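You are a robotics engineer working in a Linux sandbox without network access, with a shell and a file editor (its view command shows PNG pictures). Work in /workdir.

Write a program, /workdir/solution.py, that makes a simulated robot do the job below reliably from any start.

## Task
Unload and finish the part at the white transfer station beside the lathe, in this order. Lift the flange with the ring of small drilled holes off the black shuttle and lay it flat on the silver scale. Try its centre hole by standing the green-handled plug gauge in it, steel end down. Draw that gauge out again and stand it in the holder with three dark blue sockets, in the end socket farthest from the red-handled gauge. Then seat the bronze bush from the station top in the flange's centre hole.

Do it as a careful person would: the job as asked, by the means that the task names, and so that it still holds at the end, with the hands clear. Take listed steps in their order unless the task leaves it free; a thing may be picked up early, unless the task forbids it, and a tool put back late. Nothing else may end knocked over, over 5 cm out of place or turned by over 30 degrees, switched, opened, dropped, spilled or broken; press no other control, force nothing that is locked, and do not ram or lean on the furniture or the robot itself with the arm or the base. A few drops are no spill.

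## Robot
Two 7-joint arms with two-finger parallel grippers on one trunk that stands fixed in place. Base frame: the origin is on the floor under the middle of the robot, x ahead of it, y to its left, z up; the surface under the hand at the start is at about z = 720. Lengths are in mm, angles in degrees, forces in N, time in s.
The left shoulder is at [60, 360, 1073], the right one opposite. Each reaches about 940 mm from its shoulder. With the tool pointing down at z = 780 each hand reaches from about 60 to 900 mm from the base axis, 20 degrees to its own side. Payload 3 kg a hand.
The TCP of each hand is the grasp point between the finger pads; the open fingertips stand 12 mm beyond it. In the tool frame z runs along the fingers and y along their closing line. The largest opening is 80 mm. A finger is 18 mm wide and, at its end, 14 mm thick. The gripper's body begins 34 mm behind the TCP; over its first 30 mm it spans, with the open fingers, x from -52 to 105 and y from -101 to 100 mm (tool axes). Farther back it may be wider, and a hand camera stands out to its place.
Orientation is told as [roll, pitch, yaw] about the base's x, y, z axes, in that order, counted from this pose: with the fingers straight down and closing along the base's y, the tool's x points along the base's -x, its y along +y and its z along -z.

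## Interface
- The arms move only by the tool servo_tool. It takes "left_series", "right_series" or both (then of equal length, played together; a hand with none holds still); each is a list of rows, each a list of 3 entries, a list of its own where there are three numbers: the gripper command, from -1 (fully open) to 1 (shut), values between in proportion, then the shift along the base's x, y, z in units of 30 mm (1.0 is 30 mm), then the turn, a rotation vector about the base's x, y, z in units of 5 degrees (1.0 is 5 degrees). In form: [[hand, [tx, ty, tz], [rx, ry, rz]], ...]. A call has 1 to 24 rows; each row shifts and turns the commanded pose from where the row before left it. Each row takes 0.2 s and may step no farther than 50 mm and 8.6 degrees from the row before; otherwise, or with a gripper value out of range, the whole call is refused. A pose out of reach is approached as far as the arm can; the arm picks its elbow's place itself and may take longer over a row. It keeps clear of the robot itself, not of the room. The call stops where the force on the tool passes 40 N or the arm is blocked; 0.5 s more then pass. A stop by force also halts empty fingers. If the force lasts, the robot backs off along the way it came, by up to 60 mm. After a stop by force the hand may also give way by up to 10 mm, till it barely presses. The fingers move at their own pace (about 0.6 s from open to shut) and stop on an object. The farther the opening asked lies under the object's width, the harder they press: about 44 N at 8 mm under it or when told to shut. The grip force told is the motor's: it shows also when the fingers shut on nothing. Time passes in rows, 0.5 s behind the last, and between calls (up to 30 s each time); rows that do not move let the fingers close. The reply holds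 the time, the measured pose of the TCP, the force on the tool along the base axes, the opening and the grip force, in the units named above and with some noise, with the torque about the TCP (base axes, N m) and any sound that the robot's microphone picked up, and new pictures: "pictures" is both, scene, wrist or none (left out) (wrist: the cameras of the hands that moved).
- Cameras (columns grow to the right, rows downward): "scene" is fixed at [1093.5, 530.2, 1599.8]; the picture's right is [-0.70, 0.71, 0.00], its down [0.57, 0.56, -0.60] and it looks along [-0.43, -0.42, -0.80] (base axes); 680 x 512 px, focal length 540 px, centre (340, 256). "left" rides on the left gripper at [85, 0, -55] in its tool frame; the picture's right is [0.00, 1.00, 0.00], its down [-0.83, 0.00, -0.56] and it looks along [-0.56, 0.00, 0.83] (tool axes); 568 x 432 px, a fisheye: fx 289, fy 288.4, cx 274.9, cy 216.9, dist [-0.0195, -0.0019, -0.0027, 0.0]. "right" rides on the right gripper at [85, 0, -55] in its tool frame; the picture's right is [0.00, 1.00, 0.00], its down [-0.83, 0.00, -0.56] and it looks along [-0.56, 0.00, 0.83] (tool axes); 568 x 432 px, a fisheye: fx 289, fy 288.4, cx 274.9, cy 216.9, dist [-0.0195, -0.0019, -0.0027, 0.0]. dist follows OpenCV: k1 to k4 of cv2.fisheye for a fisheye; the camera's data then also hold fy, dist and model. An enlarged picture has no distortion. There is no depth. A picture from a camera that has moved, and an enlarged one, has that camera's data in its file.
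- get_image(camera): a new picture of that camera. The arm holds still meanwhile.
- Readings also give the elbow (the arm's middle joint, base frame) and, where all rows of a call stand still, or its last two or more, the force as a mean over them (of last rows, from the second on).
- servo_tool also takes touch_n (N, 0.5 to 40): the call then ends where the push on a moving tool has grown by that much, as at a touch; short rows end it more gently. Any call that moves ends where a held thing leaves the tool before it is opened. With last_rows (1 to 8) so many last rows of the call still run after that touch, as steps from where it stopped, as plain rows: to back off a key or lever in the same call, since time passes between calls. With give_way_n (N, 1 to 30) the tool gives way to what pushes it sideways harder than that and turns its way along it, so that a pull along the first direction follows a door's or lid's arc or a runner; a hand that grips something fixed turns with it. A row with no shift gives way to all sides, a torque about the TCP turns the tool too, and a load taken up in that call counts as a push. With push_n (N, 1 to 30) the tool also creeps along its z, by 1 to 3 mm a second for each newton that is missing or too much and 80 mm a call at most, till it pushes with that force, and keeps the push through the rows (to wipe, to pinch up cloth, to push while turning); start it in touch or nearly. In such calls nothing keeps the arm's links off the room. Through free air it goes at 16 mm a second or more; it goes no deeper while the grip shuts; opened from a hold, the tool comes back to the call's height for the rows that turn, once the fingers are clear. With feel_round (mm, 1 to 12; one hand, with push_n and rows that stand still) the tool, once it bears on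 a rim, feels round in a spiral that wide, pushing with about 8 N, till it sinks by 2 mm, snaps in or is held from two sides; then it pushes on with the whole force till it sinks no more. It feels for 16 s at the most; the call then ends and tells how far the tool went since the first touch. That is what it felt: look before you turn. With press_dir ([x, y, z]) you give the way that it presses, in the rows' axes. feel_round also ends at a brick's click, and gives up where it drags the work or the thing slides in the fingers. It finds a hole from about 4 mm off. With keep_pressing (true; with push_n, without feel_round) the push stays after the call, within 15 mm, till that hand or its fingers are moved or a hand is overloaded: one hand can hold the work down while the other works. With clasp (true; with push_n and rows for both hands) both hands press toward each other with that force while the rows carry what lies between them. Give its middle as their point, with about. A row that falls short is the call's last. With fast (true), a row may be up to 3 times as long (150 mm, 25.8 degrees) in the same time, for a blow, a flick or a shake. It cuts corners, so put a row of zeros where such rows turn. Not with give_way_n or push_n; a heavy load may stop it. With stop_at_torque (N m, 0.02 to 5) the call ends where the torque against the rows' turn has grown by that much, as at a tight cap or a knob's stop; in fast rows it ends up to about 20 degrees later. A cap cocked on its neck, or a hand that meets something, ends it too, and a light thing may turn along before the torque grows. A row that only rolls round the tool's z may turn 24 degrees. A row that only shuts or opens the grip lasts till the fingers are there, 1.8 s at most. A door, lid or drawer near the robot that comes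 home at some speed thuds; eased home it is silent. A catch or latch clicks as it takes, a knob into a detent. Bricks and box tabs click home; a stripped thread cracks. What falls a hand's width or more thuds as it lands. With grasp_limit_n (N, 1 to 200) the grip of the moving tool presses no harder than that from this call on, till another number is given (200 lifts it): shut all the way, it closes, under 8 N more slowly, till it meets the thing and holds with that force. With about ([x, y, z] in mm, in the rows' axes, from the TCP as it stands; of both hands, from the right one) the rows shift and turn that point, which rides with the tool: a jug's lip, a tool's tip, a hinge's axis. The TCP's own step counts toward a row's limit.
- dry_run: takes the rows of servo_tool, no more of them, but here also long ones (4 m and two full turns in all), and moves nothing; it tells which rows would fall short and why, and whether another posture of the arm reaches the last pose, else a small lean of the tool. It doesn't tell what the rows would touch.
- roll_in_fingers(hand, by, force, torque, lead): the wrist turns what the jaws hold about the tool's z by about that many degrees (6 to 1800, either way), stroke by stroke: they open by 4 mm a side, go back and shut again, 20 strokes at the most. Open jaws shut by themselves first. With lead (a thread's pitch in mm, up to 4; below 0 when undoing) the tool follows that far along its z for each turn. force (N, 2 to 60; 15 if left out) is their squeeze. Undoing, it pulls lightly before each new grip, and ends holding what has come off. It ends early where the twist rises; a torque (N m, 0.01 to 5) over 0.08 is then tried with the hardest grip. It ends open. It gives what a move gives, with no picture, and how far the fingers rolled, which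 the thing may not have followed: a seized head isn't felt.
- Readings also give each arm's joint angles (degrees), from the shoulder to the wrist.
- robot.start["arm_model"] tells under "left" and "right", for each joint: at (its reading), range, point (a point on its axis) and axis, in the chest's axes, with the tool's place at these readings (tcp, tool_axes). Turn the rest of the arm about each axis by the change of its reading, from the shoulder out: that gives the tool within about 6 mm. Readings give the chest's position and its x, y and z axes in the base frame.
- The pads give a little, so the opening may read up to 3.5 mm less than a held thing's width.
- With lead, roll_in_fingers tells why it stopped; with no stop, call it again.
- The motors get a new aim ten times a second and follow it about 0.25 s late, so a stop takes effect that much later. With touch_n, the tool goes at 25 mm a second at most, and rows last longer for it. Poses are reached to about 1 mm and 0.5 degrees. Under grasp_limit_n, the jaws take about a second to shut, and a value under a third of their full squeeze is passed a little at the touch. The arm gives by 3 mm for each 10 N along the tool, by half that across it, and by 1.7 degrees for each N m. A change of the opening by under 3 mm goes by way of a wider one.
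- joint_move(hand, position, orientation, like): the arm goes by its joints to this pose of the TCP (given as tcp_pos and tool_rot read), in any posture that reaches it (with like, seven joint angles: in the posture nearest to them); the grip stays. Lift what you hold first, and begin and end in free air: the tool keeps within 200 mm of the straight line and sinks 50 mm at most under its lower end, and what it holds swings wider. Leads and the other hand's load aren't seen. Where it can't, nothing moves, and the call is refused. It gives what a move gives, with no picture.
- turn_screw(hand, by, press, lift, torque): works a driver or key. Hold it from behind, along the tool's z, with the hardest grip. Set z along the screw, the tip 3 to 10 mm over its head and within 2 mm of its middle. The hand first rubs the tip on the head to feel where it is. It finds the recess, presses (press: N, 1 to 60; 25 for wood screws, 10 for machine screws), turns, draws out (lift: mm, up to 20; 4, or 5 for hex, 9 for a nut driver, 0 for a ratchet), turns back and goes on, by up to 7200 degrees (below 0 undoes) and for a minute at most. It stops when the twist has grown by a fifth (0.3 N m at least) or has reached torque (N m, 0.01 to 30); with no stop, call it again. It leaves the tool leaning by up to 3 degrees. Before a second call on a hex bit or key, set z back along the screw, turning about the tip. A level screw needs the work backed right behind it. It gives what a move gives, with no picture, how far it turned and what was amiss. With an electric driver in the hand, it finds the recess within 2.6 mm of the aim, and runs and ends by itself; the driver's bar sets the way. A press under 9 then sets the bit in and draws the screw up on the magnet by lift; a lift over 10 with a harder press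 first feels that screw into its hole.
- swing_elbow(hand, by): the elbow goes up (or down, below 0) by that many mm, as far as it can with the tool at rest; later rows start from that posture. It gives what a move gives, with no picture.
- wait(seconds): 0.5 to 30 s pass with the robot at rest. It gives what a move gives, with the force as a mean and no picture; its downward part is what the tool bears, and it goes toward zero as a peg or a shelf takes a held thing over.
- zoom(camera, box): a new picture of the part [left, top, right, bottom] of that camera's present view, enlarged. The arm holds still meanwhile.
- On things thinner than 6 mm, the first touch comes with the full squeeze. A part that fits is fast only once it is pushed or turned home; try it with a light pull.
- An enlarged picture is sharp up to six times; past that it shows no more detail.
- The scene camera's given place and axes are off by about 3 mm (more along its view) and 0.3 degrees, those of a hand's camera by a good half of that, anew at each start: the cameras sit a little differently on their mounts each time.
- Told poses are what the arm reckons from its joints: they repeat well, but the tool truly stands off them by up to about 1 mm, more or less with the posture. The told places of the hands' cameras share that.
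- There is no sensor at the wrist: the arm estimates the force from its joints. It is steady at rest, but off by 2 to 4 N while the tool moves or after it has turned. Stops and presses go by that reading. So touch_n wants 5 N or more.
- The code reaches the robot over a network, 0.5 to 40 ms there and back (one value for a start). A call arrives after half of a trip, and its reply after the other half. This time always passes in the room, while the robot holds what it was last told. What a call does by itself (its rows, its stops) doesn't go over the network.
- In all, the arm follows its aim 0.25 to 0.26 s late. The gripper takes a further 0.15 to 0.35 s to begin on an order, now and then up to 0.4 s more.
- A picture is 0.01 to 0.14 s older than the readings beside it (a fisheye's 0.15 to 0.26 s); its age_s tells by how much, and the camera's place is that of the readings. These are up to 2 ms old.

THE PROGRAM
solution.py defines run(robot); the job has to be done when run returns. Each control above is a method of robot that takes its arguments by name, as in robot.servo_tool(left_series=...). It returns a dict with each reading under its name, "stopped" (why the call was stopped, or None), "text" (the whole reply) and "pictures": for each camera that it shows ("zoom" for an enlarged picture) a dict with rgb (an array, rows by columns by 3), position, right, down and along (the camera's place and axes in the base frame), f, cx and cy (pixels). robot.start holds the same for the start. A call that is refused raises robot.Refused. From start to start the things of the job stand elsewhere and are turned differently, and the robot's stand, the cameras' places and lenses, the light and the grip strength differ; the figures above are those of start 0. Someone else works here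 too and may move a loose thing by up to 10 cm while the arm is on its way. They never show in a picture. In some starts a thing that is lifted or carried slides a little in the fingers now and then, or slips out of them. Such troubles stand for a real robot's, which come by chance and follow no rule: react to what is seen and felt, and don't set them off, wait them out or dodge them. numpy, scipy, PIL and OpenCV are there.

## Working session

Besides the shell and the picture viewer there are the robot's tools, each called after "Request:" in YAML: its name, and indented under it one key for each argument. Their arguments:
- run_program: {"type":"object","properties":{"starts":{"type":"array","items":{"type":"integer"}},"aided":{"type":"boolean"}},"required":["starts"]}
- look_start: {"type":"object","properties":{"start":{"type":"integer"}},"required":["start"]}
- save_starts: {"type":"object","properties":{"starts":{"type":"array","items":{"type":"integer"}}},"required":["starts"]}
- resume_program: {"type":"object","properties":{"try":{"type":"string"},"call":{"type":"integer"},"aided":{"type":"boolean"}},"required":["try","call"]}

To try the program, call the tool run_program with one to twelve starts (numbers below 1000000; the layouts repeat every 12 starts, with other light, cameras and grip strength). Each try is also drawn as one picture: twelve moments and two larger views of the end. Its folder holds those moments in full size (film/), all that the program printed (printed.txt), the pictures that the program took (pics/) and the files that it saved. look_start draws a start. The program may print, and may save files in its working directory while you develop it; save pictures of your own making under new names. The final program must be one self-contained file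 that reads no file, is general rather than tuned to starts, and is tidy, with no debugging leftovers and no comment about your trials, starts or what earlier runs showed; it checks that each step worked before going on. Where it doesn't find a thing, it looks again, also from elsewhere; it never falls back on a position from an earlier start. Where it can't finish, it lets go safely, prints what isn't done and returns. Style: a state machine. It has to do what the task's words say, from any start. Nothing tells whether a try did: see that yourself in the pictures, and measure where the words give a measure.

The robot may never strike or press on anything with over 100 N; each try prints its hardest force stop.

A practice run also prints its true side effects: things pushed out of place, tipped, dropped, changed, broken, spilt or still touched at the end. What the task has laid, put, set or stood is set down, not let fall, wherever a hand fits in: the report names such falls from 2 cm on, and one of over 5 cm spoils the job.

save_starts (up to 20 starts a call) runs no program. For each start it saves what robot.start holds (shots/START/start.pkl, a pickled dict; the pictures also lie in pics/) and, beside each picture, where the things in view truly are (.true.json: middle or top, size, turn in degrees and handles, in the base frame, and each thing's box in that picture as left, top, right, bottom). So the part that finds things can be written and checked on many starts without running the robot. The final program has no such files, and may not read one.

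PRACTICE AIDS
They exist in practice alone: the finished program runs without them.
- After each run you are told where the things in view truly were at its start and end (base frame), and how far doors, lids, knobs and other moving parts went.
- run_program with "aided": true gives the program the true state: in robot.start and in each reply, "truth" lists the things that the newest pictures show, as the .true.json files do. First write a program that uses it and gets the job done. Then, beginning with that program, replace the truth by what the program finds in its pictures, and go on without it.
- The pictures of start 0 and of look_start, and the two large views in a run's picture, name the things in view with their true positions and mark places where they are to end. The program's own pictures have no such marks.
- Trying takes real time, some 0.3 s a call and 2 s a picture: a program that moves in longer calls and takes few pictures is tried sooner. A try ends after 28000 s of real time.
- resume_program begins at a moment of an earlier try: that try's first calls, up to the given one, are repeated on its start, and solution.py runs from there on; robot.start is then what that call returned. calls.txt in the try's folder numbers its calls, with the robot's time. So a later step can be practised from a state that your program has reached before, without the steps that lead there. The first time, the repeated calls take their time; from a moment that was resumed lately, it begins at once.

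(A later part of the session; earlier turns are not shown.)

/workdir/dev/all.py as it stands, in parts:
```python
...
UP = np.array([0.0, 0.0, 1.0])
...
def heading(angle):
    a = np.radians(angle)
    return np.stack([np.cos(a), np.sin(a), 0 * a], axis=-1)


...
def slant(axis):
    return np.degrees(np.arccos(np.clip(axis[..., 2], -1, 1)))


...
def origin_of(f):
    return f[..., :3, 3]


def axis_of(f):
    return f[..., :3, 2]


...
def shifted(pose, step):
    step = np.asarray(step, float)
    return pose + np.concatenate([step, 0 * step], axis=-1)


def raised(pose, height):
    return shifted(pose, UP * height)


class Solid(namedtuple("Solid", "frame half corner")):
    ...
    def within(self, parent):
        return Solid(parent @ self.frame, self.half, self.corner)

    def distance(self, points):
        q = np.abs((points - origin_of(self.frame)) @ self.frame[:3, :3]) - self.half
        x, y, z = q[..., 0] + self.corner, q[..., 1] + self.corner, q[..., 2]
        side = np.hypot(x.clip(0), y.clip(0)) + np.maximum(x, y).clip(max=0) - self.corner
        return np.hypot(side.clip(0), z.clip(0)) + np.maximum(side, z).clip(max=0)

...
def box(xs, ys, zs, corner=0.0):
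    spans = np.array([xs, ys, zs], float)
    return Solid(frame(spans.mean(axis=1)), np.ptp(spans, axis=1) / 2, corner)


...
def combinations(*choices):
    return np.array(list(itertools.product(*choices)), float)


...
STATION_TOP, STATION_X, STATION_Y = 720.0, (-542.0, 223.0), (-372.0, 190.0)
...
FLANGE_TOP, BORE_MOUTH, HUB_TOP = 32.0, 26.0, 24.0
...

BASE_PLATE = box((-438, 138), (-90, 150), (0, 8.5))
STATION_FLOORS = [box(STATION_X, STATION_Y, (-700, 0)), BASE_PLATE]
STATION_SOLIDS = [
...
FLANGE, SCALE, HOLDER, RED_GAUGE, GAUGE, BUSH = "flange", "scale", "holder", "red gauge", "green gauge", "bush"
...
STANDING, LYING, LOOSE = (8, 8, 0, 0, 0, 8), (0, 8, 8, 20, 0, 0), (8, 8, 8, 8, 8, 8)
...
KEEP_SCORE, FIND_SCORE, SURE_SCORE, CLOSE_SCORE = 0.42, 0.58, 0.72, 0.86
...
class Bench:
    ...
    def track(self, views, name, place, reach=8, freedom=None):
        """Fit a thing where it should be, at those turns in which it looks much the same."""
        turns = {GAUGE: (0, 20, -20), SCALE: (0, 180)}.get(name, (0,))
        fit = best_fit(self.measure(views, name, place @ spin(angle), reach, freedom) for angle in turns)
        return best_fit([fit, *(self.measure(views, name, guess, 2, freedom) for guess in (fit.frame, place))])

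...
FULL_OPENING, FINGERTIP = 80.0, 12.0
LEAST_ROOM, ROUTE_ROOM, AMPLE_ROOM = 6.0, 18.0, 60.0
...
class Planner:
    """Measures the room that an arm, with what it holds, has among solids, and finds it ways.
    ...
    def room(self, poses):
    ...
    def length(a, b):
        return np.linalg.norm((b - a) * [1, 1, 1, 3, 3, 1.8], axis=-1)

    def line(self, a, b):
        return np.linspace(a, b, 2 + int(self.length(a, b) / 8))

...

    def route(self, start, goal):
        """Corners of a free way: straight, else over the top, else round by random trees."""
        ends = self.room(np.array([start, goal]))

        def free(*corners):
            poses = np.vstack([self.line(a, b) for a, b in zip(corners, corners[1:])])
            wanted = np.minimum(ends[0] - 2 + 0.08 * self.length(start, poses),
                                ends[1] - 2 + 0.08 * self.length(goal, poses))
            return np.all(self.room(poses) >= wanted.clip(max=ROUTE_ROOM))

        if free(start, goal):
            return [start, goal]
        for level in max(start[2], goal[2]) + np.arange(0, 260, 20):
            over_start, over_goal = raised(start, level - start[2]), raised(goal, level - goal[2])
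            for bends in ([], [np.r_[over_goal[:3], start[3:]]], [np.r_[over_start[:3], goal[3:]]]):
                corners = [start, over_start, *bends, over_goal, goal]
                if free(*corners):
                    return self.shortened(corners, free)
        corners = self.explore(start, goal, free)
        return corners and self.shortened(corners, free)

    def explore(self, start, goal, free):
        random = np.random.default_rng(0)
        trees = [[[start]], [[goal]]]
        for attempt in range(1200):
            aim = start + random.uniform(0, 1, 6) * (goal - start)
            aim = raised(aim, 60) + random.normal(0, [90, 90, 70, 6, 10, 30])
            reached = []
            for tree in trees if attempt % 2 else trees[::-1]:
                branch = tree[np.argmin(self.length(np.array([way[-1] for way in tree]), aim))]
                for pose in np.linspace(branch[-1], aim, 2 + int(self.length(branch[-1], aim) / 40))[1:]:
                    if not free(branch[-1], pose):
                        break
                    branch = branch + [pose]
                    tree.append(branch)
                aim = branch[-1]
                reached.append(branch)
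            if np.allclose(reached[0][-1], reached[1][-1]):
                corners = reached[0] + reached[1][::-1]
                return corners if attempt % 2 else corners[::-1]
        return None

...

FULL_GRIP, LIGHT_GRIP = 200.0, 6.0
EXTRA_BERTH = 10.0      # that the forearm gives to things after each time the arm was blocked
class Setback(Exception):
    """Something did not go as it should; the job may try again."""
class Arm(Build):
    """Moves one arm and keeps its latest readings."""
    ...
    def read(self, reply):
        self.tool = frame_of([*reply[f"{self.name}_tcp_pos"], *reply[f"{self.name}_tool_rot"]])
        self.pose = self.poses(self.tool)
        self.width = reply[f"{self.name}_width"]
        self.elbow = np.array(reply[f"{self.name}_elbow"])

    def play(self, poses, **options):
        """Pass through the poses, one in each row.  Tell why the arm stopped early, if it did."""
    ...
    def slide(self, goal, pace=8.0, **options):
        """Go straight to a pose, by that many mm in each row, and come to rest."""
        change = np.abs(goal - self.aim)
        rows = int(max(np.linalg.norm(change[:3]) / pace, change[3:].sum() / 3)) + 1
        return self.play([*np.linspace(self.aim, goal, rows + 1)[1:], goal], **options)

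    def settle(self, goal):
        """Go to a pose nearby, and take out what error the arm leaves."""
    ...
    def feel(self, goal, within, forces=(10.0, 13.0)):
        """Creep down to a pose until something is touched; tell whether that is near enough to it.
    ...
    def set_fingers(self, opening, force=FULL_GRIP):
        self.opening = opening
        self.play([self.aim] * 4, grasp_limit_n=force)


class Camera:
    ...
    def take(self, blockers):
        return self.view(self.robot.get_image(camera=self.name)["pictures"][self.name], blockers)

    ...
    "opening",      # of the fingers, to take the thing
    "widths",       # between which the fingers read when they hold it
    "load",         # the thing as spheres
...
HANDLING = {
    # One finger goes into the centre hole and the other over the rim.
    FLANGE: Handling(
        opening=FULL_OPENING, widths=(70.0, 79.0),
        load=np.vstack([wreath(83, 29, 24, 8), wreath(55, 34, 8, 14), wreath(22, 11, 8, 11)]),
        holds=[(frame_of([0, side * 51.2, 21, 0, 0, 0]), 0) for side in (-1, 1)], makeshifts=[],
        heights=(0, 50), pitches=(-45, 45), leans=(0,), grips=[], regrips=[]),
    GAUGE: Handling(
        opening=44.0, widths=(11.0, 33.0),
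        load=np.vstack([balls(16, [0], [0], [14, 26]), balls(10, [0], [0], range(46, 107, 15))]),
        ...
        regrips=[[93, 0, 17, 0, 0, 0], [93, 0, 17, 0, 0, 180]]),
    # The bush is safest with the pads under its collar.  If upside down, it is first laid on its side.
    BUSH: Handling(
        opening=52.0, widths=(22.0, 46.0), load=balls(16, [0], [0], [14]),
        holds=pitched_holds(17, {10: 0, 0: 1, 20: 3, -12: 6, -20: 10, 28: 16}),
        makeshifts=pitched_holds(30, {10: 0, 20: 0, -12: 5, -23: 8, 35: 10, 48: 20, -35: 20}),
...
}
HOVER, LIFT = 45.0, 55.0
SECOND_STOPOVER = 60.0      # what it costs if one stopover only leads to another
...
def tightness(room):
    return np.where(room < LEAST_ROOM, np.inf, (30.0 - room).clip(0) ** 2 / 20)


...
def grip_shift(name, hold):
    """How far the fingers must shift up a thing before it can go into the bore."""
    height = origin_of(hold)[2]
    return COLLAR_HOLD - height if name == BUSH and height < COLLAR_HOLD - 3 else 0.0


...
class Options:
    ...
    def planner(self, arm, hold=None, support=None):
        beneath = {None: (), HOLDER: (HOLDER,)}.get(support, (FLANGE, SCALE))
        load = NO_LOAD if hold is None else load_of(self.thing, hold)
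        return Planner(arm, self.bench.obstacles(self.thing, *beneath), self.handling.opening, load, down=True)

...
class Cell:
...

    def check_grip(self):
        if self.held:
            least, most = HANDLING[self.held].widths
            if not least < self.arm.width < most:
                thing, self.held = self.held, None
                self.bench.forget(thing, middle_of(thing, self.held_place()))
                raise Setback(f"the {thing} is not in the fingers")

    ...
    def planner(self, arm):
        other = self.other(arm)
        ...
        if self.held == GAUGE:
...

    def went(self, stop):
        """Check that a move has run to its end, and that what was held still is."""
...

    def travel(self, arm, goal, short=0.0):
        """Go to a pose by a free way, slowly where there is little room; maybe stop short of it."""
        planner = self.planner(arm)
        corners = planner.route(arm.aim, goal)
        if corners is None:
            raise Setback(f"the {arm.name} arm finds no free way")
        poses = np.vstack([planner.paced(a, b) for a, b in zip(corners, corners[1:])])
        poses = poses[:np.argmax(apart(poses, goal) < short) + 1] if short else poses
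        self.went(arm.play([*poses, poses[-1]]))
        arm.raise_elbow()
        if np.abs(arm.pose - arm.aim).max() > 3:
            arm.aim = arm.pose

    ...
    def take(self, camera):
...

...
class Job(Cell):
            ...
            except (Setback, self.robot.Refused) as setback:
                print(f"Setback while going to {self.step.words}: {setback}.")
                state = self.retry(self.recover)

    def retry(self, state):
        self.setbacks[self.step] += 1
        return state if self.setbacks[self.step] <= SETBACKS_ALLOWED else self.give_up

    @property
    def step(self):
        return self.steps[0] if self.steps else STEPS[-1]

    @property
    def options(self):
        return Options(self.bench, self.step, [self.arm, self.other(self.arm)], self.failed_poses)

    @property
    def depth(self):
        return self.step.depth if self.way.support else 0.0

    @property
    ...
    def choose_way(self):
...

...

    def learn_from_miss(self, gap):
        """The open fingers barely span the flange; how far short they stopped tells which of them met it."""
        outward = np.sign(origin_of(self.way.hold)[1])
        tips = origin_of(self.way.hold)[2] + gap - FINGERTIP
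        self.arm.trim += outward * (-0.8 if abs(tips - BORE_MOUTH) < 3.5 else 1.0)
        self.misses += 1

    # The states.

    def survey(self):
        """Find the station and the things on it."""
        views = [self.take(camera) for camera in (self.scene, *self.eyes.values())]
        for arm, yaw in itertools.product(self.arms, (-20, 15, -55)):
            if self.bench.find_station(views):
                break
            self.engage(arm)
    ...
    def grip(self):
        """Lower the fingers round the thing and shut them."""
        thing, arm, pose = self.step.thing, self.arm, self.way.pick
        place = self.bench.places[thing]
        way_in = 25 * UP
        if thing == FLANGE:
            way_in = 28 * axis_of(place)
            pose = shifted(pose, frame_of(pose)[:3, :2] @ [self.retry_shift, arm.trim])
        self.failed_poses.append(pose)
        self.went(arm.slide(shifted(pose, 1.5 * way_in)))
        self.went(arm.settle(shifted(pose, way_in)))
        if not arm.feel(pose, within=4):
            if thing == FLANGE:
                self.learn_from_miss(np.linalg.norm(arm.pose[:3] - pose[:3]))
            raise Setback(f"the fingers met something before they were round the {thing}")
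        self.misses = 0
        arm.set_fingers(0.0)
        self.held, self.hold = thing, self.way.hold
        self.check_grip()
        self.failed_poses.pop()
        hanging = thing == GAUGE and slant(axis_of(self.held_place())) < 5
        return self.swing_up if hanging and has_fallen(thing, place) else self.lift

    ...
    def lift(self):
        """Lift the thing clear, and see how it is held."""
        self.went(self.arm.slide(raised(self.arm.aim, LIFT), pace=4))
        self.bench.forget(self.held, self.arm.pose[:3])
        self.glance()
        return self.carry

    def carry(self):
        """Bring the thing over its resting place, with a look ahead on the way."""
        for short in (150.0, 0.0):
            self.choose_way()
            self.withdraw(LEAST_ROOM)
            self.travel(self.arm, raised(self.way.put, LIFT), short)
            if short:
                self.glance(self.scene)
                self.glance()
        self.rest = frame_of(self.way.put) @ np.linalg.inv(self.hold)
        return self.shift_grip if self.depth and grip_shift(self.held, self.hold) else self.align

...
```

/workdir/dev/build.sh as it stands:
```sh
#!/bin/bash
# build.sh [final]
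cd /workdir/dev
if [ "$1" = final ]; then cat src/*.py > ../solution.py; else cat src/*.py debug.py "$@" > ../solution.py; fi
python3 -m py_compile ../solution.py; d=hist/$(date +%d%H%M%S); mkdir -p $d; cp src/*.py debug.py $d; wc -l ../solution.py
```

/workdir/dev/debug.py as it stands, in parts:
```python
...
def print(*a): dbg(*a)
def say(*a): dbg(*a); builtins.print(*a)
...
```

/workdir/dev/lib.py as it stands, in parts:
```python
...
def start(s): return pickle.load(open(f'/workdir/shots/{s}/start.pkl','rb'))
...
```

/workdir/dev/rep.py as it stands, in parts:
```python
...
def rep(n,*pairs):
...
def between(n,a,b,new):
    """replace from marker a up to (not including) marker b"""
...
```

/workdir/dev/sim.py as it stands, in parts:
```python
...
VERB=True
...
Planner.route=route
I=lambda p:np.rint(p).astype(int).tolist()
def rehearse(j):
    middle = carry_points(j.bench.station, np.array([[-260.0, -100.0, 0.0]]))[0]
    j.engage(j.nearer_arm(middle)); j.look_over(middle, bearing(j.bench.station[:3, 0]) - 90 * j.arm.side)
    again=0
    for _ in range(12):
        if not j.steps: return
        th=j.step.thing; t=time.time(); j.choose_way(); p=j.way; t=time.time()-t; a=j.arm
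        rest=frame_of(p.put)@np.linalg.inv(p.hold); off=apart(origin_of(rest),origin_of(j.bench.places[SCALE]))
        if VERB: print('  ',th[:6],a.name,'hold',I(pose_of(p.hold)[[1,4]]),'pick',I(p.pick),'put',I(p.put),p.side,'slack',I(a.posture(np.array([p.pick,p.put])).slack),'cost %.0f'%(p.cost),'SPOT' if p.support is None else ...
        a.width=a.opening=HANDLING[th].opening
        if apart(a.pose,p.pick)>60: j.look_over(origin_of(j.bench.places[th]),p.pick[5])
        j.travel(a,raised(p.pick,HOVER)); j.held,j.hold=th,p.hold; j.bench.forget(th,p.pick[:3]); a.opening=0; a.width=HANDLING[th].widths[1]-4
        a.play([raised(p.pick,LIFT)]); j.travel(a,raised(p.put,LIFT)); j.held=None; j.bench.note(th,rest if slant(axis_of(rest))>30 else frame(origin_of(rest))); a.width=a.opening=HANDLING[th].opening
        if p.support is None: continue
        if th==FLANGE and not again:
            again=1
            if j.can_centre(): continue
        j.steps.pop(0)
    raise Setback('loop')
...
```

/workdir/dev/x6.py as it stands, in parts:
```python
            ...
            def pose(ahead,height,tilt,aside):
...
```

Request:
resume_program:
  try: "034_start61"
  call: 214
  aided: true

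```text
start 61: the program ran to its end; ended at 360 s after 12 calls; force stops 0; side effects: none; picture: runs/035_start61/film.png
truly, at the start (base frame, mm): drilled flange middle [840.0, 149.0, 798.0], turned -90.0 degrees; parts scale middle [783.0, -131.0, 729.0], turned -16.0 degrees; green plug gauge middle [324.0, 179.0, 777.0], turned 142.0 degrees; drilled flange bore top [840.0, 145.0, 783.0], turned -34.0 degrees; left gauge socket top [360.0, 95.0, 728.0], turned -90.0 degrees; bronze bush middle [437.0, -7.0, 734.0], turned 111.0 degrees; socket middle [340.0, 318.0, 734.0], turned -90.0 degrees; red plug gauge middle [360.0, -23.0, 785.0], turned -90.0 degrees; parts scale tare button middle [813.0, -229.0, 739.0], slid to -0.0 (shut 0.0, open 2.0); gauge holder middle [360.0, 37.0, 736.0], turned -90.0 degrees
truly, at the end (base frame, mm): drilled flange middle [778.0, -132.0, 754.0], turned -157.0 degrees; parts scale middle [783.0, -131.0, 729.0], turned -16.0 degrees; green plug gauge middle [359.0, 95.0, 785.0], turned 148.0 degrees; drilled flange bore top [778.0, -132.0, 738.0], turned -102.0 degrees; left gauge socket top [360.0, 95.0, 728.0], turned -90.0 degrees; bronze bush middle [740.0, 36.0, 734.0], turned -178.0 degrees; shuttle middle [840.0, 150.0, 757.0], slid to 0.0 (shut 0.0, open 340.0); parts scale tare button middle [813.0, -229.0, 739.0], slid to -0.0 (shut 0.0, open 2.0); red plug gauge middle [360.0, -23.0, 785.0], turned -90.0 degrees; gauge holder middle [360.0, 37.0, 736.0], turned -90.0 degrees
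truly, parts that move: parts scale tare button slides from 0 (shut) to 2 (open) mm: -0 at the start, -0 to -0 on the way, -0 at the end; shuttle slides from 0 (shut) to 340 (open) mm: 0 at the start, 0 to 0 on the way, 0 at the end
the bush is not in the fingers [680.7   3.5 824.1   2.8  16.5  -9.2]
[740.0, 36.0, 734.0] 180
cpu 2 {} []
```

```bash
cd /workdir/dev; cat > x9.py <<'EOF'

FORCE=8.0
def EXPERIMENT(j):
    sf=Arm.set_fingers; a=j.arm
    Arm.set_fingers=lambda s,o,f=FULL_GRIP: sf(s,o,FORCE if o==0 else f)
    try:
        j.grip(); j.lift()
        j.travel(a,np.array([470,0,880,0,0,50.]))
        for g in np.linspace([470,0,880,0,0,50.],[680,10,830,0,0,-10.],24)[1:]:
            j.went(a.play([g])); j.robot.get_image(camera=a.name); t=j.robot.T['bronze bush']; say(t['centre']-a.pose[:3],t['tilt'],a.width)
    except Setback as e: say(e,j.arm.pose)
    j.robot.wait(seconds=2); j.robot.get_image(camera=j.arm.name); j.robot.get_image(camera='scene'); t=j.robot.T['bronze bush']; say(t['centre'],t['tilt'])
EOF
bash build.sh resume.py x9.py
```

```text
2174 ../solution.py
```

Request:
resume_program:
  try: "034_start61"
  call: 214
  aided: true

```text
start 61: the program ran to its end; ended at 381 s after 60 calls; force stops 0; side effects: bush is still touched; picture: runs/036_start61/film.png
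truly, at the start (base frame, mm): drilled flange middle [840.0, 149.0, 798.0], turned -90.0 degrees; parts scale middle [783.0, -131.0, 729.0], turned -16.0 degrees; green plug gauge middle [324.0, 179.0, 777.0], turned 142.0 degrees; drilled flange bore top [840.0, 145.0, 783.0], turned -34.0 degrees; left gauge socket top [360.0, 95.0, 728.0], turned -90.0 degrees; bronze bush middle [437.0, -7.0, 734.0], turned 111.0 degrees; socket middle [340.0, 318.0, 734.0], turned -90.0 degrees; red plug gauge middle [360.0, -23.0, 785.0], turned -90.0 degrees; parts scale tare button middle [813.0, -229.0, 739.0], slid to -0.0 (shut 0.0, open 2.0); gauge holder middle [360.0, 37.0, 736.0], turned -90.0 degrees
truly, at the end (base frame, mm): drilled flange middle [778.0, -132.0, 754.0], turned -157.0 degrees; parts scale middle [783.0, -131.0, 729.0], turned -16.0 degrees; green plug gauge middle [359.0, 95.0, 785.0], turned 148.0 degrees; drilled flange bore top [778.0, -132.0, 738.0], turned -102.0 degrees; left gauge socket top [360.0, 95.0, 728.0], turned -90.0 degrees; bronze bush middle [680.0, 10.0, 826.0], turned 53.0 degrees; shuttle middle [840.0, 150.0, 757.0], slid to 0.0 (shut 0.0, open 340.0); red plug gauge middle [360.0, -23.0, 785.0], turned -90.0 degrees; gauge holder middle [360.0, 37.0, 736.0], turned -90.0 degrees
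truly, parts that move: parts scale tare button slides from 0 (shut) to 2 (open) mm: -0 at the start, -0 to -0 on the way, -0 at the end; shuttle slides from 0 (shut) to 340 (open) mm: 0 at the start, 0 to 0 on the way, 0 at the end
[ 0.8  1.1 -2.4] 20 29.7
[ 0.6  1.2 -1.7] 20 29.7
[ 0.3  1.4 -2.3] 20 29.7
[ 0.9  0.6 -1.8] 20 29.7
[ 0.3  1.  -2.6] 20 29.7
[ 0.5  0.9 -2.3] 20 29.7
[ 1.   0.9 -2.6] 20 29.7
[ 0.4  0.7 -1.5] 20 29.7
[ 0.5  1.4 -2.3] 20 29.7
[ 0.7  1.3 -2.4] 20 29.7
[ 1.1  1.2 -1.6] 20 29.7
[ 0.4  0.8 -1.8] 20 29.7
[ 0.4  1.1 -1.9] 20 29.7
[ 1.3  1.1 -2.5] 20 29.7
[ 0.4  0.6 -1.5] 20 29.7
[ 0.6  1.2 -2.3] 20 29.7
[ 0.4  0.5 -2.2] 20 29.7
[ 0.9  0.8 -2.2] 20 29.7
[ 0.7  0.5 -2.6] 20 29.7
[ 0.3  0.2 -2.1] 20 29.7
[ 0.3  0.5 -2.5] 20 29.7
[ 0.6  0.9 -1.7] 20 29.7
[ 0.8  0.8 -2.5] 20 29.7
[680.0, 10.0, 826.0] 20
cpu 2 {} []
```

```bash
cd /workdir/dev; grep -A3 "carry \[bush" ../runs/034_start61/dbg.txt | grep route | cut -c1-250; cat > x9.py <<'EOF'

FORCE=8.0
def EXPERIMENT(j):
    sf=Arm.set_fingers; a=j.arm
    Arm.set_fingers=lambda s,o,f=FULL_GRIP: sf(s,o,FORCE if o==0 else f)
    try:
        j.grip(); j.lift()
        pl=Arm.play
        def play(s,poses,**k):
            poses=np.array(poses); poses[:,4]=(20-3*np.arange(1,len(poses)+1)).clip(0); return pl(s,poses,**k)
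        Arm.play=play
        j.choose_way(); j.travel(a,raised(j.way.put,LIFT),150.)
        j.robot.get_image(camera=a.name); t=j.robot.T['bronze bush']; say(t['centre']-a.pose[:3],t['tilt'],a.width)
    except Setback as e: say(e,j.arm.pose)
    j.robot.wait(seconds=2); j.robot.get_image(camera=j.arm.name); j.robot.get_image(camera='scene'); t=j.robot.T['bronze bush']; say(t['centre'],t['tilt'])
EOF
bash build.sh resume.py x9.py
```

```text
    route right [704, 5, 828, 3, 16, -15] [778, -133, 811, 0, 20, -70] room 9 (0.2s)
2177 ../solution.py
```

Request:
resume_program:
  try: "034_start61"
  call: 214
  aided: true

```text
start 61: the program ran to its end; ended at 362 s after 13 calls; force stops 0; side effects: bush is still touched; picture: runs/037_start61/film.png
truly, at the start (base frame, mm): drilled flange middle [840.0, 149.0, 798.0], turned -90.0 degrees; parts scale middle [783.0, -131.0, 729.0], turned -16.0 degrees; green plug gauge middle [324.0, 179.0, 777.0], turned 142.0 degrees; drilled flange bore top [840.0, 145.0, 783.0], turned -34.0 degrees; left gauge socket top [360.0, 95.0, 728.0], turned -90.0 degrees; bronze bush middle [437.0, -7.0, 734.0], turned 111.0 degrees; socket middle [340.0, 318.0, 734.0], turned -90.0 degrees; red plug gauge middle [360.0, -23.0, 785.0], turned -90.0 degrees; parts scale tare button middle [813.0, -229.0, 739.0], slid to -0.0 (shut 0.0, open 2.0); gauge holder middle [360.0, 37.0, 736.0], turned -90.0 degrees
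truly, at the end (base frame, mm): drilled flange middle [778.0, -132.0, 754.0], turned -157.0 degrees; parts scale middle [783.0, -131.0, 729.0], turned -16.0 degrees; green plug gauge middle [359.0, 95.0, 785.0], turned 148.0 degrees; drilled flange bore top [778.0, -132.0, 738.0], turned -102.0 degrees; left gauge socket top [360.0, 95.0, 728.0], turned -90.0 degrees; bronze bush middle [710.0, -4.0, 824.0], turned 44.0 degrees; shuttle middle [840.0, 150.0, 757.0], slid to 0.0 (shut 0.0, open 340.0); red plug gauge middle [360.0, -23.0, 785.0], turned -90.0 degrees; gauge holder middle [360.0, 37.0, 736.0], turned -90.0 degrees
truly, parts that move: parts scale tare button slides from 0 (shut) to 2 (open) mm: -0 at the start, -0 to -0 on the way, -0 at the end; shuttle slides from 0 (shut) to 340 (open) mm: 0 at the start, 0 to 0 on the way, 0 at the end
[ 0.7  0.7 -1.8] 21 29.7
[710.0, -4.0, 824.0] 21
cpu 2 {} []
```

```bash
cd /workdir/dev; cat > x9.py <<'EOF'

FORCE=8.0; PITCH=0.0; H=17
def EXPERIMENT(j):
    sf=Arm.set_fingers; a=j.arm
    Arm.set_fingers=lambda s,o,f=FULL_GRIP: sf(s,o,FORCE if o==0 else f)
    def T():
        j.robot.get_image(camera=a.name); return j.robot.T['bronze bush']
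    try:
        j.grip(); j.lift()
        j.travel(a,np.array([470,0,880,0,0,50.])); j.travel(a,np.array([640,0,830,0,0,0.]))
        j.went(a.slide(np.array([640,0,742,0,0,0.])));  j.went(a.slide(np.array([640,0,737.5,0,20,0.]))); a.set_fingers(52)
        for k in range(16):
            a.slide(raised(a.aim,40)); c=T()['centre']; p=np.array([c[0],c[1],720+H,0,PITCH,0.]); a.settle(raised(p,40)); a.slide(p); a.set_fingers(0.0)
            j.went(a.slide(raised(p,55),pace=4)); j.went(a.slide(shifted(p,[0,150,130]),pace=15)); p[:2]=640,0;  j.went(a.slide(raised(p,55),pace=15))
            j.went(a.slide(raised(p,8))); t=T(); say(k,t['centre']-a.pose[:3],t['tilt'],a.width)
            j.went(a.slide(raised(p,0.5))); a.set_fingers(52)
    except Setback as e: say(e,j.arm.pose)
    j.robot.wait(seconds=2); j.robot.get_image(camera=j.arm.name); j.robot.get_image(camera='scene'); t=j.robot.T['bronze bush']; say(t['centre'],t['tilt'])
EOF
bash build.sh resume.py x9.py
```

```text
2180 ../solution.py
```

Request:
resume_program:
  try: "034_start61"
  call: 214
  aided: true

```text
start 61: the program ran to its end; ended at 746 s after 221 calls; force stops 0; side effects: none; picture: runs/038_start61/film.png
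truly, at the start (base frame, mm): drilled flange middle [840.0, 149.0, 798.0], turned -90.0 degrees; parts scale middle [783.0, -131.0, 729.0], turned -16.0 degrees; green plug gauge middle [324.0, 179.0, 777.0], turned 142.0 degrees; drilled flange bore top [840.0, 145.0, 783.0], turned -34.0 degrees; left gauge socket top [360.0, 95.0, 728.0], turned -90.0 degrees; bronze bush middle [437.0, -7.0, 734.0], turned 111.0 degrees; socket middle [340.0, 318.0, 734.0], turned -90.0 degrees; red plug gauge middle [360.0, -23.0, 785.0], turned -90.0 degrees; parts scale tare button middle [813.0, -229.0, 739.0], slid to -0.0 (shut 0.0, open 2.0); gauge holder middle [360.0, 37.0, 736.0], turned -90.0 degrees
truly, at the end (base frame, mm): drilled flange middle [778.0, -132.0, 754.0], turned -157.0 degrees; parts scale middle [783.0, -131.0, 729.0], turned -16.0 degrees; green plug gauge middle [359.0, 95.0, 785.0], turned 148.0 degrees; drilled flange bore top [778.0, -132.0, 738.0], turned -102.0 degrees; left gauge socket top [360.0, 95.0, 728.0], turned -90.0 degrees; bronze bush middle [640.0, 0.0, 734.0], turned 67.0 degrees; shuttle middle [840.0, 150.0, 757.0], slid to 0.0 (shut 0.0, open 340.0); gauge holder middle [360.0, 37.0, 736.0], turned -90.0 degrees; red plug gauge middle [360.0, -23.0, 785.0], turned -90.0 degrees; socket middle [340.0, 318.0, 734.0], turned -90.0 degrees
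truly, parts that move: parts scale tare button slides from 0 (shut) to 2 (open) mm: -0 at the start, -0 to -0 on the way, -0 at the end; shuttle slides from 0 (shut) to 340 (open) mm: 0 at the start, 0 to 0 on the way, 0 at the end
0 [-0.4  0.4 -1.9] 0 29.7
1 [ 0.4  1.2 -2.7] 0 29.7
2 [ 0.2  1.1 -2.7] 0 29.7
3 [ 0.7  1.3 -5.5] 0 29.7
4 [ 0.4  1.1 -2.4] 0 29.7
5 [ 0.6  1.3 -2. ] 0 29.7
6 [ 0.   0.1 -5.2] 0 29.7
7 [ 0.   0.5 -5. ] 0 29.7
8 [ 0.8  1.1 -4.9] 0 29.7
9 [-1.1  0.5 -1.9] 0 29.7
10 [ 0.3  0.5 -1.2] 0 29.7
11 [ 0.1  0.4 -2.2] 0 29.7
12 [ 1.1  1.5 -2.8] 0 29.7
13 [-0.5  0.7 -2.1] 0 29.7
14 [-0.4  0.6 -2.7] 0 29.7
15 [ 0.1  0.8 -2.8] 0 29.7
[640.0, 0.0, 734.0] 0
cpu 3 {} []
```

```bash
cd /workdir/dev; sed -i 's/PITCH=0.0/PITCH=11.0/; s/range(16)/range(10)/' x9.py; bash build.sh resume.py x9.py
```

```text
2180 ../solution.py
```

Request:
resume_program:
  try: "034_start61"
  call: 214
  aided: true

```text
start 61: the program ran to its end; ended at 459 s after 64 calls; force stops 0; side effects: none; picture: runs/039_start61/film.png
truly, at the start (base frame, mm): drilled flange middle [840.0, 149.0, 798.0], turned -90.0 degrees; parts scale middle [783.0, -131.0, 729.0], turned -16.0 degrees; green plug gauge middle [324.0, 179.0, 777.0], turned 142.0 degrees; drilled flange bore top [840.0, 145.0, 783.0], turned -34.0 degrees; left gauge socket top [360.0, 95.0, 728.0], turned -90.0 degrees; bronze bush middle [437.0, -7.0, 734.0], turned 111.0 degrees; socket middle [340.0, 318.0, 734.0], turned -90.0 degrees; red plug gauge middle [360.0, -23.0, 785.0], turned -90.0 degrees; parts scale tare button middle [813.0, -229.0, 739.0], slid to -0.0 (shut 0.0, open 2.0); gauge holder middle [360.0, 37.0, 736.0], turned -90.0 degrees
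truly, at the end (base frame, mm): drilled flange middle [778.0, -132.0, 754.0], turned -157.0 degrees; parts scale middle [783.0, -131.0, 729.0], turned -16.0 degrees; green plug gauge middle [359.0, 95.0, 785.0], turned 148.0 degrees; drilled flange bore top [778.0, -132.0, 738.0], turned -102.0 degrees; left gauge socket top [360.0, 95.0, 728.0], turned -90.0 degrees; bronze bush middle [727.0, 127.0, 745.0], turned 5.0 degrees; shuttle middle [840.0, 150.0, 757.0], slid to -0.0 (shut 0.0, open 340.0); gauge holder middle [360.0, 37.0, 736.0], turned -90.0 degrees; red plug gauge middle [360.0, -23.0, 785.0], turned -90.0 degrees; socket middle [340.0, 318.0, 734.0], turned -90.0 degrees
truly, parts that move: parts scale tare button slides from 0 (shut) to 2 (open) mm: -0 at the start, -0 to -0 on the way, -0 at the end; shuttle slides from 0 (shut) to 340 (open) mm: 0 at the start, 0 to 0 on the way, -0 at the end
0 [ 0.4  0.7 -3.1] 0 30.0
1 [-0.6  0.8 -1.9] 0 30.0
2 [-0.1  0.5 -2.8] 0 30.0
the bush is not in the fingers [641.7 137.1 859.4   0.   10.8  -0.2]
[727.0, 127.0, 745.0] 83
cpu 1 {} []
```

```bash
cd /workdir/dev; cat > p1.py <<'EOF'
from rep import *
rep(50,'''    def route(self, start, goal):
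        """Corners of a free way: straight, else over the top, else round by random trees."""
''','''    def levelled(self, pose):
        """A pose nearby, and not much higher, that has the hand upright and a straight way to it."""
        spans, bearings, rises, turns = combinations(
            (1, 20, 45, 75, 110, 150), range(0, 360, 30), (0, 12, 25, 45), (0, -20, 20)).T
        points = pose[:3] + spans[:, None] * heading(bearings) + np.outer(rises, UP)
        poses = np.c_[points, 0 * turns, 0 * turns, pose[5] + turns]
        costs = spans + 3 * rises + np.abs(turns) + 3 * tightness(self.room(poses))
        wanted = min(self.room(pose[None])[0] - 2, LEAST_ROOM + 2)
        choices = poses[np.argsort(costs)[:min(150, np.isfinite(costs).sum())]]
        return next((choice for choice in choices if self.room(self.line(pose, choice)).min() >= wanted), pose)

    def level_route(self, start, goal):
        """Corners of a free way, with the hand upright for as much of it as can be."""
        middle = self.length(start, goal) > 60 and self.route(self.levelled(start), self.levelled(goal))
        return [start, *middle, goal] if middle else self.route(start, goal)

    def route(self, start, goal):
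        """Corners of a free way: straight, else over the top, else round by random trees."""
''','''        for attempt in range(1200):
            aim = start + random.uniform(0, 1, 6) * (goal - start)
            aim = raised(aim, 60) + random.normal(0, [90, 90, 70, 6, 10, 30])
''','''        upright = np.abs([start[3:5], goal[3:5]]).max() < 1
        for attempt in range(1600):
            tilt = 0 if upright and attempt < 500 else 10
            aim = start + random.uniform(0, 1, 6) * (goal - start)
            aim = raised(aim, 60) + random.normal(0, [90, 90, 70, 0.6 * tilt, tilt, 30])
''')
rep(60,'FULL_GRIP, LIGHT_GRIP = 200.0, 6.0','FULL_GRIP, GENTLE_GRIP, LIGHT_GRIP = 200.0, 8.0, 6.0')
rep(70,'''    "widths",       # between''','''    "squeeze",      # of the fingers, to carry it
    "widths",       # between''',
'opening=FULL_OPENING, widths','opening=FULL_OPENING, squeeze=FULL_GRIP, widths',
'opening=44.0, widths','opening=44.0, squeeze=FULL_GRIP, widths',
'opening=52.0, widths','opening=52.0, squeeze=GENTLE_GRIP, widths',
'''    # The bush is safest with the pads under its collar.  If upside down, it is first laid on its side.
''','''    # The bush is cradled: with the hand upright, its collar rests on the pads even if they lose their grip.
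    # A hard squeeze would shoot it out.  If it is upside down, it is first laid on its side.
''',
'{10: 0, 0: 1, 20: 3, -12: 6, -20: 10, 28: 16}','{0: 0, 10: 8, 20: 10, -12: 12, -20: 16, 28: 22}',
'side * 51.2, 21','side * 51.7, 21',
'HOVER, LIFT = 45.0, 55.0','HOVER, LIFT, LOW_LIFT = 45.0, 55.0, 16.0')
rep(80,'''    def check_grip(self):''','''    @property
    def cradling(self):
        return self.held == BUSH and grip_shift(BUSH, self.hold) > 0 and slant(-axis_of(self.hold)) < 40

    def check_grip(self):''',
'''        corners = planner.route(arm.aim, goal)
''','''        corners = (planner.level_route if self.cradling else planner.route)(arm.aim, goal)
''',
'''        if not arm.feel(pose, within=4):
            if thing == FLANGE:
                self.learn_from_miss(np.linalg.norm(arm.pose[:3] - pose[:3]))
            raise Setback(f"the fingers met something before they were round the {thing}")
        self.misses = 0
        arm.set_fingers(0.0)
''','''        arrived = arm.feel(pose, within=4)
        if thing == FLANGE:
            self.check_straddle(np.linalg.norm(arm.pose[:3] - pose[:3]))
        if not arrived:
            raise Setback(f"the fingers met something before they were round the {thing}")
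        arm.set_fingers(0.0, HANDLING[thing].squeeze)
''',
'''raised(self.arm.aim, LIFT), pace=4))''','''raised(self.arm.aim, LOW_LIFT if self.cradling else LIFT), pace=4))''',
'''            self.travel(self.arm, raised(self.way.put, LIFT), short)''',
'''            self.travel(self.arm, raised(self.way.put, self.depth + LOW_LIFT if self.cradling else LIFT), short)''')
between(80,'    def learn_from_miss','    # The states.','''    def check_straddle(self, gap):
        """The open fingers barely span the flange: one may land beside the bore, or tip the flange by its rim."""
        place = self.bench.places[FLANGE]
        if gap < 3:
            fit = self.bench.track([self.take(self.eyes[self.arm])], FLANGE, place, 8, LOOSE)
            if fit.score > KEEP_SCORE and slant(axis_of(np.linalg.inv(place) @ fit.frame)) < 6:
                self.misses = 0
                return
        _, side, height = origin_of(self.way.hold)
        beside_bore = abs(height + gap - FINGERTIP - BORE_MOUTH) < 3.5
        self.arm.trim += np.sign(side) * (-0.8 if beside_bore else 0.8)
        self.misses += 1
        raise Setback("a finger landed on the flange")

''')
s=open('sim.py').read(); open('sim.py','w').write(s.replace('a.play([raised(p.pick,LIFT)]); j.travel(a,raised(p.put,LIFT));','a.play([raised(p.pick,LOW_LIFT if j.cradling else LIFT)]); j.travel(a,raised(p.put,j.depth+LOW_LIFT if j.cradling else LIFT));').replace("I=lambda p","""l0=Planner.level_route
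def lr(self,a,b):
    t=time.time(); r=l0(self,a,b)
    if VERB: print('        level',r and ' '.join(str(np.rint(c).astype(int).tolist()).replace(',','') for c in r),'room %.0f'%min(self.room(self.line(a,b)).min() for a,b in zip(r,r[1:])) if r else '','(%.1fs)'%(time.time()-t))
    return r
Planner.level_route=lr
I=lambda p"""))
EOF
python3 p1.py; python3 sim.py 0 1 2 3 4 5 > o1.txt & python3 sim.py 6 7 8 9 10 11 > o2.txt; wait; cat o1.txt o2.txt | grep "layout\|level\|SET" | cut -c1-260
```

```text
layout 0
        level [744 -181 753 0 20 -16] [809 -219 753 0 0 -16] [803 -172 808 0 0 78] [594 -273 871 0 0 74] [643 -106 987 -2 1 70] [622 118 862 0 -10 176] [714 65 753 0 0 170] [714 64 753 0 20 170] room 14 (3.3s)
        level [714 64 753 0 20 60] [704 82 753 0 0 60] [704 82 809 0 0 60] [810 189 809 0 0 60] [810 189 809 0 0 -190] [875 152 797 0 20 -190] room 8 (0.1s)
layout 1
        level [437 -7 753 0 20 51] [476 15 753 0 0 51] [741 -7 818 0 0 -25] [784 -130 809 0 0 -70] [783 -131 797 0 20 -70] room 8 (0.3s)
layout 2
        level [435 -110 753 0 -20 213] [500 -72 753 0 0 213] [500 -72 809 0 0 213] [797 -195 809 0 0 110] [797 -194 797 0 -20 110] room 7 (0.1s)
layout 3
        level [733 -176 753 0 28 -23] [788 -271 753 0 0 -23] [788 -271 953 0 0 -23] [640 17 953 0 0 80] [640 17 753 0 0 80] [657 7 753 0 28 80] room 14 (0.2s)
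        level [657 7 753 0 20 80] [667 24 753 0 0 80] [751 118 862 0 0 -13] [797 139 809 0 0 -200] [862 101 797 0 20 -200] room 8 (0.3s)
layout 4
        level [444 -407 753 0 20 84] [594 -407 765 0 0 64] [594 -407 809 0 0 64] [628 -550 809 0 0 60] [628 -551 797 0 20 60] room 8 (0.1s)
layout 5
        level [303 -649 753 0 -20 98] [378 -779 753 0 0 98] [378 -779 829 0 0 98] [790 -546 809 0 0 30] [790 -547 797 0 -20 30] room 8 (0.1s)
layout 6
        level [658 -46 753 0 -12 -57] [641 -36 753 0 0 -37] [640 17 773 0 0 -37] [640 17 753 0 0 -100] [657 7 753 0 -12 -100] room 11 (0.2s)
        level [657 7 753 0 20 80] [667 24 753 0 0 80] [744 137 856 0 0 -19] [817 206 809 0 0 -190] [882 168 797 0 20 -190] room 8 (0.3s)
layout 7
        level [395 19 753 0 20 -146] [395 -56 753 0 0 -126] [395 -56 889 0 0 -126] [813 202 889 0 0 -190] [813 202 809 0 0 -190] [878 165 797 0 20 -190] room 8 (0.1s)
layout 8
        level [390 -195 753 0 28 -50] [520 -270 798 0 0 -50] [520 -270 909 0 0 -50] [756 -109 909 0 0 -70] [756 -109 809 0 0 -70] [756 -110 797 0 28 -70] room 8 (0.1s)
layout 9
        level [603 -47 753 0 -12 -90] [603 -27 753 0 0 -90] [603 -27 809 0 0 -90] [793 111 809 0 0 -30] [810 101 797 0 -12 -30] room 8 (0.1s)
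layout 10
        level [599 -205 753 0 28 -76] [599 -250 753 0 0 -76] [599 -250 809 0 0 -76] [716 -41 809 0 0 -60] [716 -42 797 0 28 -60] room 8 (0.1s)
layout 11
        level [437 -166 753 0 -20 -259] [437 -241 753 0 0 -239] [437 -241 973 0 0 -239] [639 -10 973 0 0 -170] [639 -10 753 0 0 -170] [640 -10 753 0 -20 -170] room 11 (0.3s)
        level [640 -10 753 0 10 0] [657 0 753 0 0 0] [657 0 809 0 0 0] [798 -115 809 0 0 180] [798 -116 797 0 10 180] room 8 (0.1s)
```

```bash
cd /workdir/dev; cat > p1.py <<'EOF'
from rep import *
between(50,'    def levelled','    def route','''    def levelled(self, pose, table):
        """A pose with the hand upright and a straight way to it: near, low and over the table if that can be."""
        spans, bearings, rises, turns = combinations(
            (1, 20, 40, 60, 85, 115, 150), range(0, 360, 24), (0, 12, 25, 50, 90, 140), (0, -20, 20)).T
        points = pose[:3] + spans[:, None] * heading(bearings) + np.outer(rises, UP)
        poses = np.c_[points, 0 * turns, 0 * turns, pose[5] + turns]
        overhang = table.distance(points * [1, 1, 0] + UP * (STATION_TOP - 20))
        costs = spans + 2 * rises + np.abs(turns) + 2 * overhang + 2 * tightness(self.room(poses))
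        wanted = min(self.room(pose[None])[0] - 2, LEAST_ROOM + 2)
        choices = poses[np.argsort(costs)[:min(300, np.isfinite(costs).sum())]]
        return next((choice for choice in choices if self.room(self.line(pose, choice)).min() >= wanted), pose)

    def level_route(self, start, goal, table):
        """Corners of a free way, with the hand upright for as much of it as can be."""
        far = self.length(start, goal) > 60
        middle = far and self.route(self.levelled(start, table), self.levelled(goal, table))
        return [start, *middle, goal] if middle else self.route(start, goal)

''')
rep(50,'attempt < 500','attempt < 1000','range(1600)','range(2000)')
rep(30,'''BASE_PLATE = box((-438, 138), (-90, 150), (0, 8.5))
STATION_FLOORS = [box(STATION_X, STATION_Y, (-700, 0)), BASE_PLATE]''',
'''TABLE, BASE_PLATE = STATION_FLOORS = [box(STATION_X, STATION_Y, (-700, 0)), box((-438, 138), (-90, 150), (0, 8.5))]''')
rep(80,'''        corners = (planner.level_route if self.cradling else planner.route)(arm.aim, goal)
''','''        if self.cradling and arm is self.arm:
            corners = planner.level_route(arm.aim, goal, TABLE.within(self.bench.station))
        else:
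            corners = planner.route(arm.aim, goal)
''')
s=open('sim.py').read(); open('sim.py','w').write(s.replace('def lr(self,a,b):','def lr(self,a,b,c):').replace('l0(self,a,b)','l0(self,a,b,c)'))
EOF
python3 p1.py; python3 sim.py 0 3 5 > o1.txt & python3 sim.py 8 10 11 > o2.txt; wait; cat o1.txt o2.txt | grep "layout\|level\|SET" | cut -c1-260; bash build.sh
```

```text
layout 0
        level [744 -181 753 0 20 -16] [743 -180 778 0 0 4] [737 -213 896 0 0 -15] [694 -137 949 0 0 24] [713 -34 954 0 0 27] [632 61 908 0 0 54] [686 113 804 0 0 157] [715 64 753 0 0 170] [714 64 753 0 20 170] room 11 (1.5s)
        level [714 64 753 0 20 60] [714 65 753 0 0 60] [628 164 873 0 0 17] [816 164 809 0 0 -190] [875 152 797 0 20 -190] room 8 (0.4s)
layout 3
        level [733 -176 753 0 28 -23] [731 -156 778 0 0 -43] [755 -169 785 0 2 -41] [796 -259 821 0 0 -2] [657 -182 939 0 0 -33] [691 -54 954 0 0 -24] [688 14 896 0 0 -18] [651 49 811 0 0 -11] [638 44 778 0 0 73] [641 19 753 0 0 80] [657 7 753 0 28 80] room 9 
        level [657 7 753 0 20 80] [664 26 753 0 0 80] [748 99 851 0 0 -2] [804 114 809 0 0 -200] [862 101 797 0 20 -200] room 8 (0.3s)
layout 5
        level [303 -649 753 0 -20 98] [304 -650 843 0 0 98] [304 -650 943 0 0 98] [791 -546 943 0 0 98] [791 -546 943 0 0 30] [791 -546 809 0 0 30] [790 -547 797 0 -20 30] room 8 (0.3s)
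layout 8
        level [390 -195 753 0 28 -50] [403 -210 843 0 0 -50] [403 -210 903 0 0 -50] [403 -210 903 0 0 -70] [757 -109 903 0 0 -70] [757 -109 809 0 0 -70] [756 -110 797 0 28 -70] room 8 (0.2s)
layout 10
        level [599 -205 753 0 28 -76] [600 -205 778 0 0 -76] [723 -62 823 0 0 -59] [716 -41 809 0 0 -60] [716 -42 797 0 28 -60] room 8 (0.3s)
layout 11
        level [437 -166 753 0 -20 -259] [354 -184 765 0 0 -259] [453 -226 796 0 0 -248] [620 -193 850 0 0 -205] [617 -58 835 0 0 -157] [641 -10 753 0 0 -170] [640 -10 753 0 -20 -170] room 10 (0.9s)
        level [640 -10 753 0 10 0] [653 5 753 0 0 0] [653 5 809 0 0 0] [799 -115 809 0 0 180] [798 -116 797 0 10 180] room 8 (0.2s)
2196 ../solution.py
```

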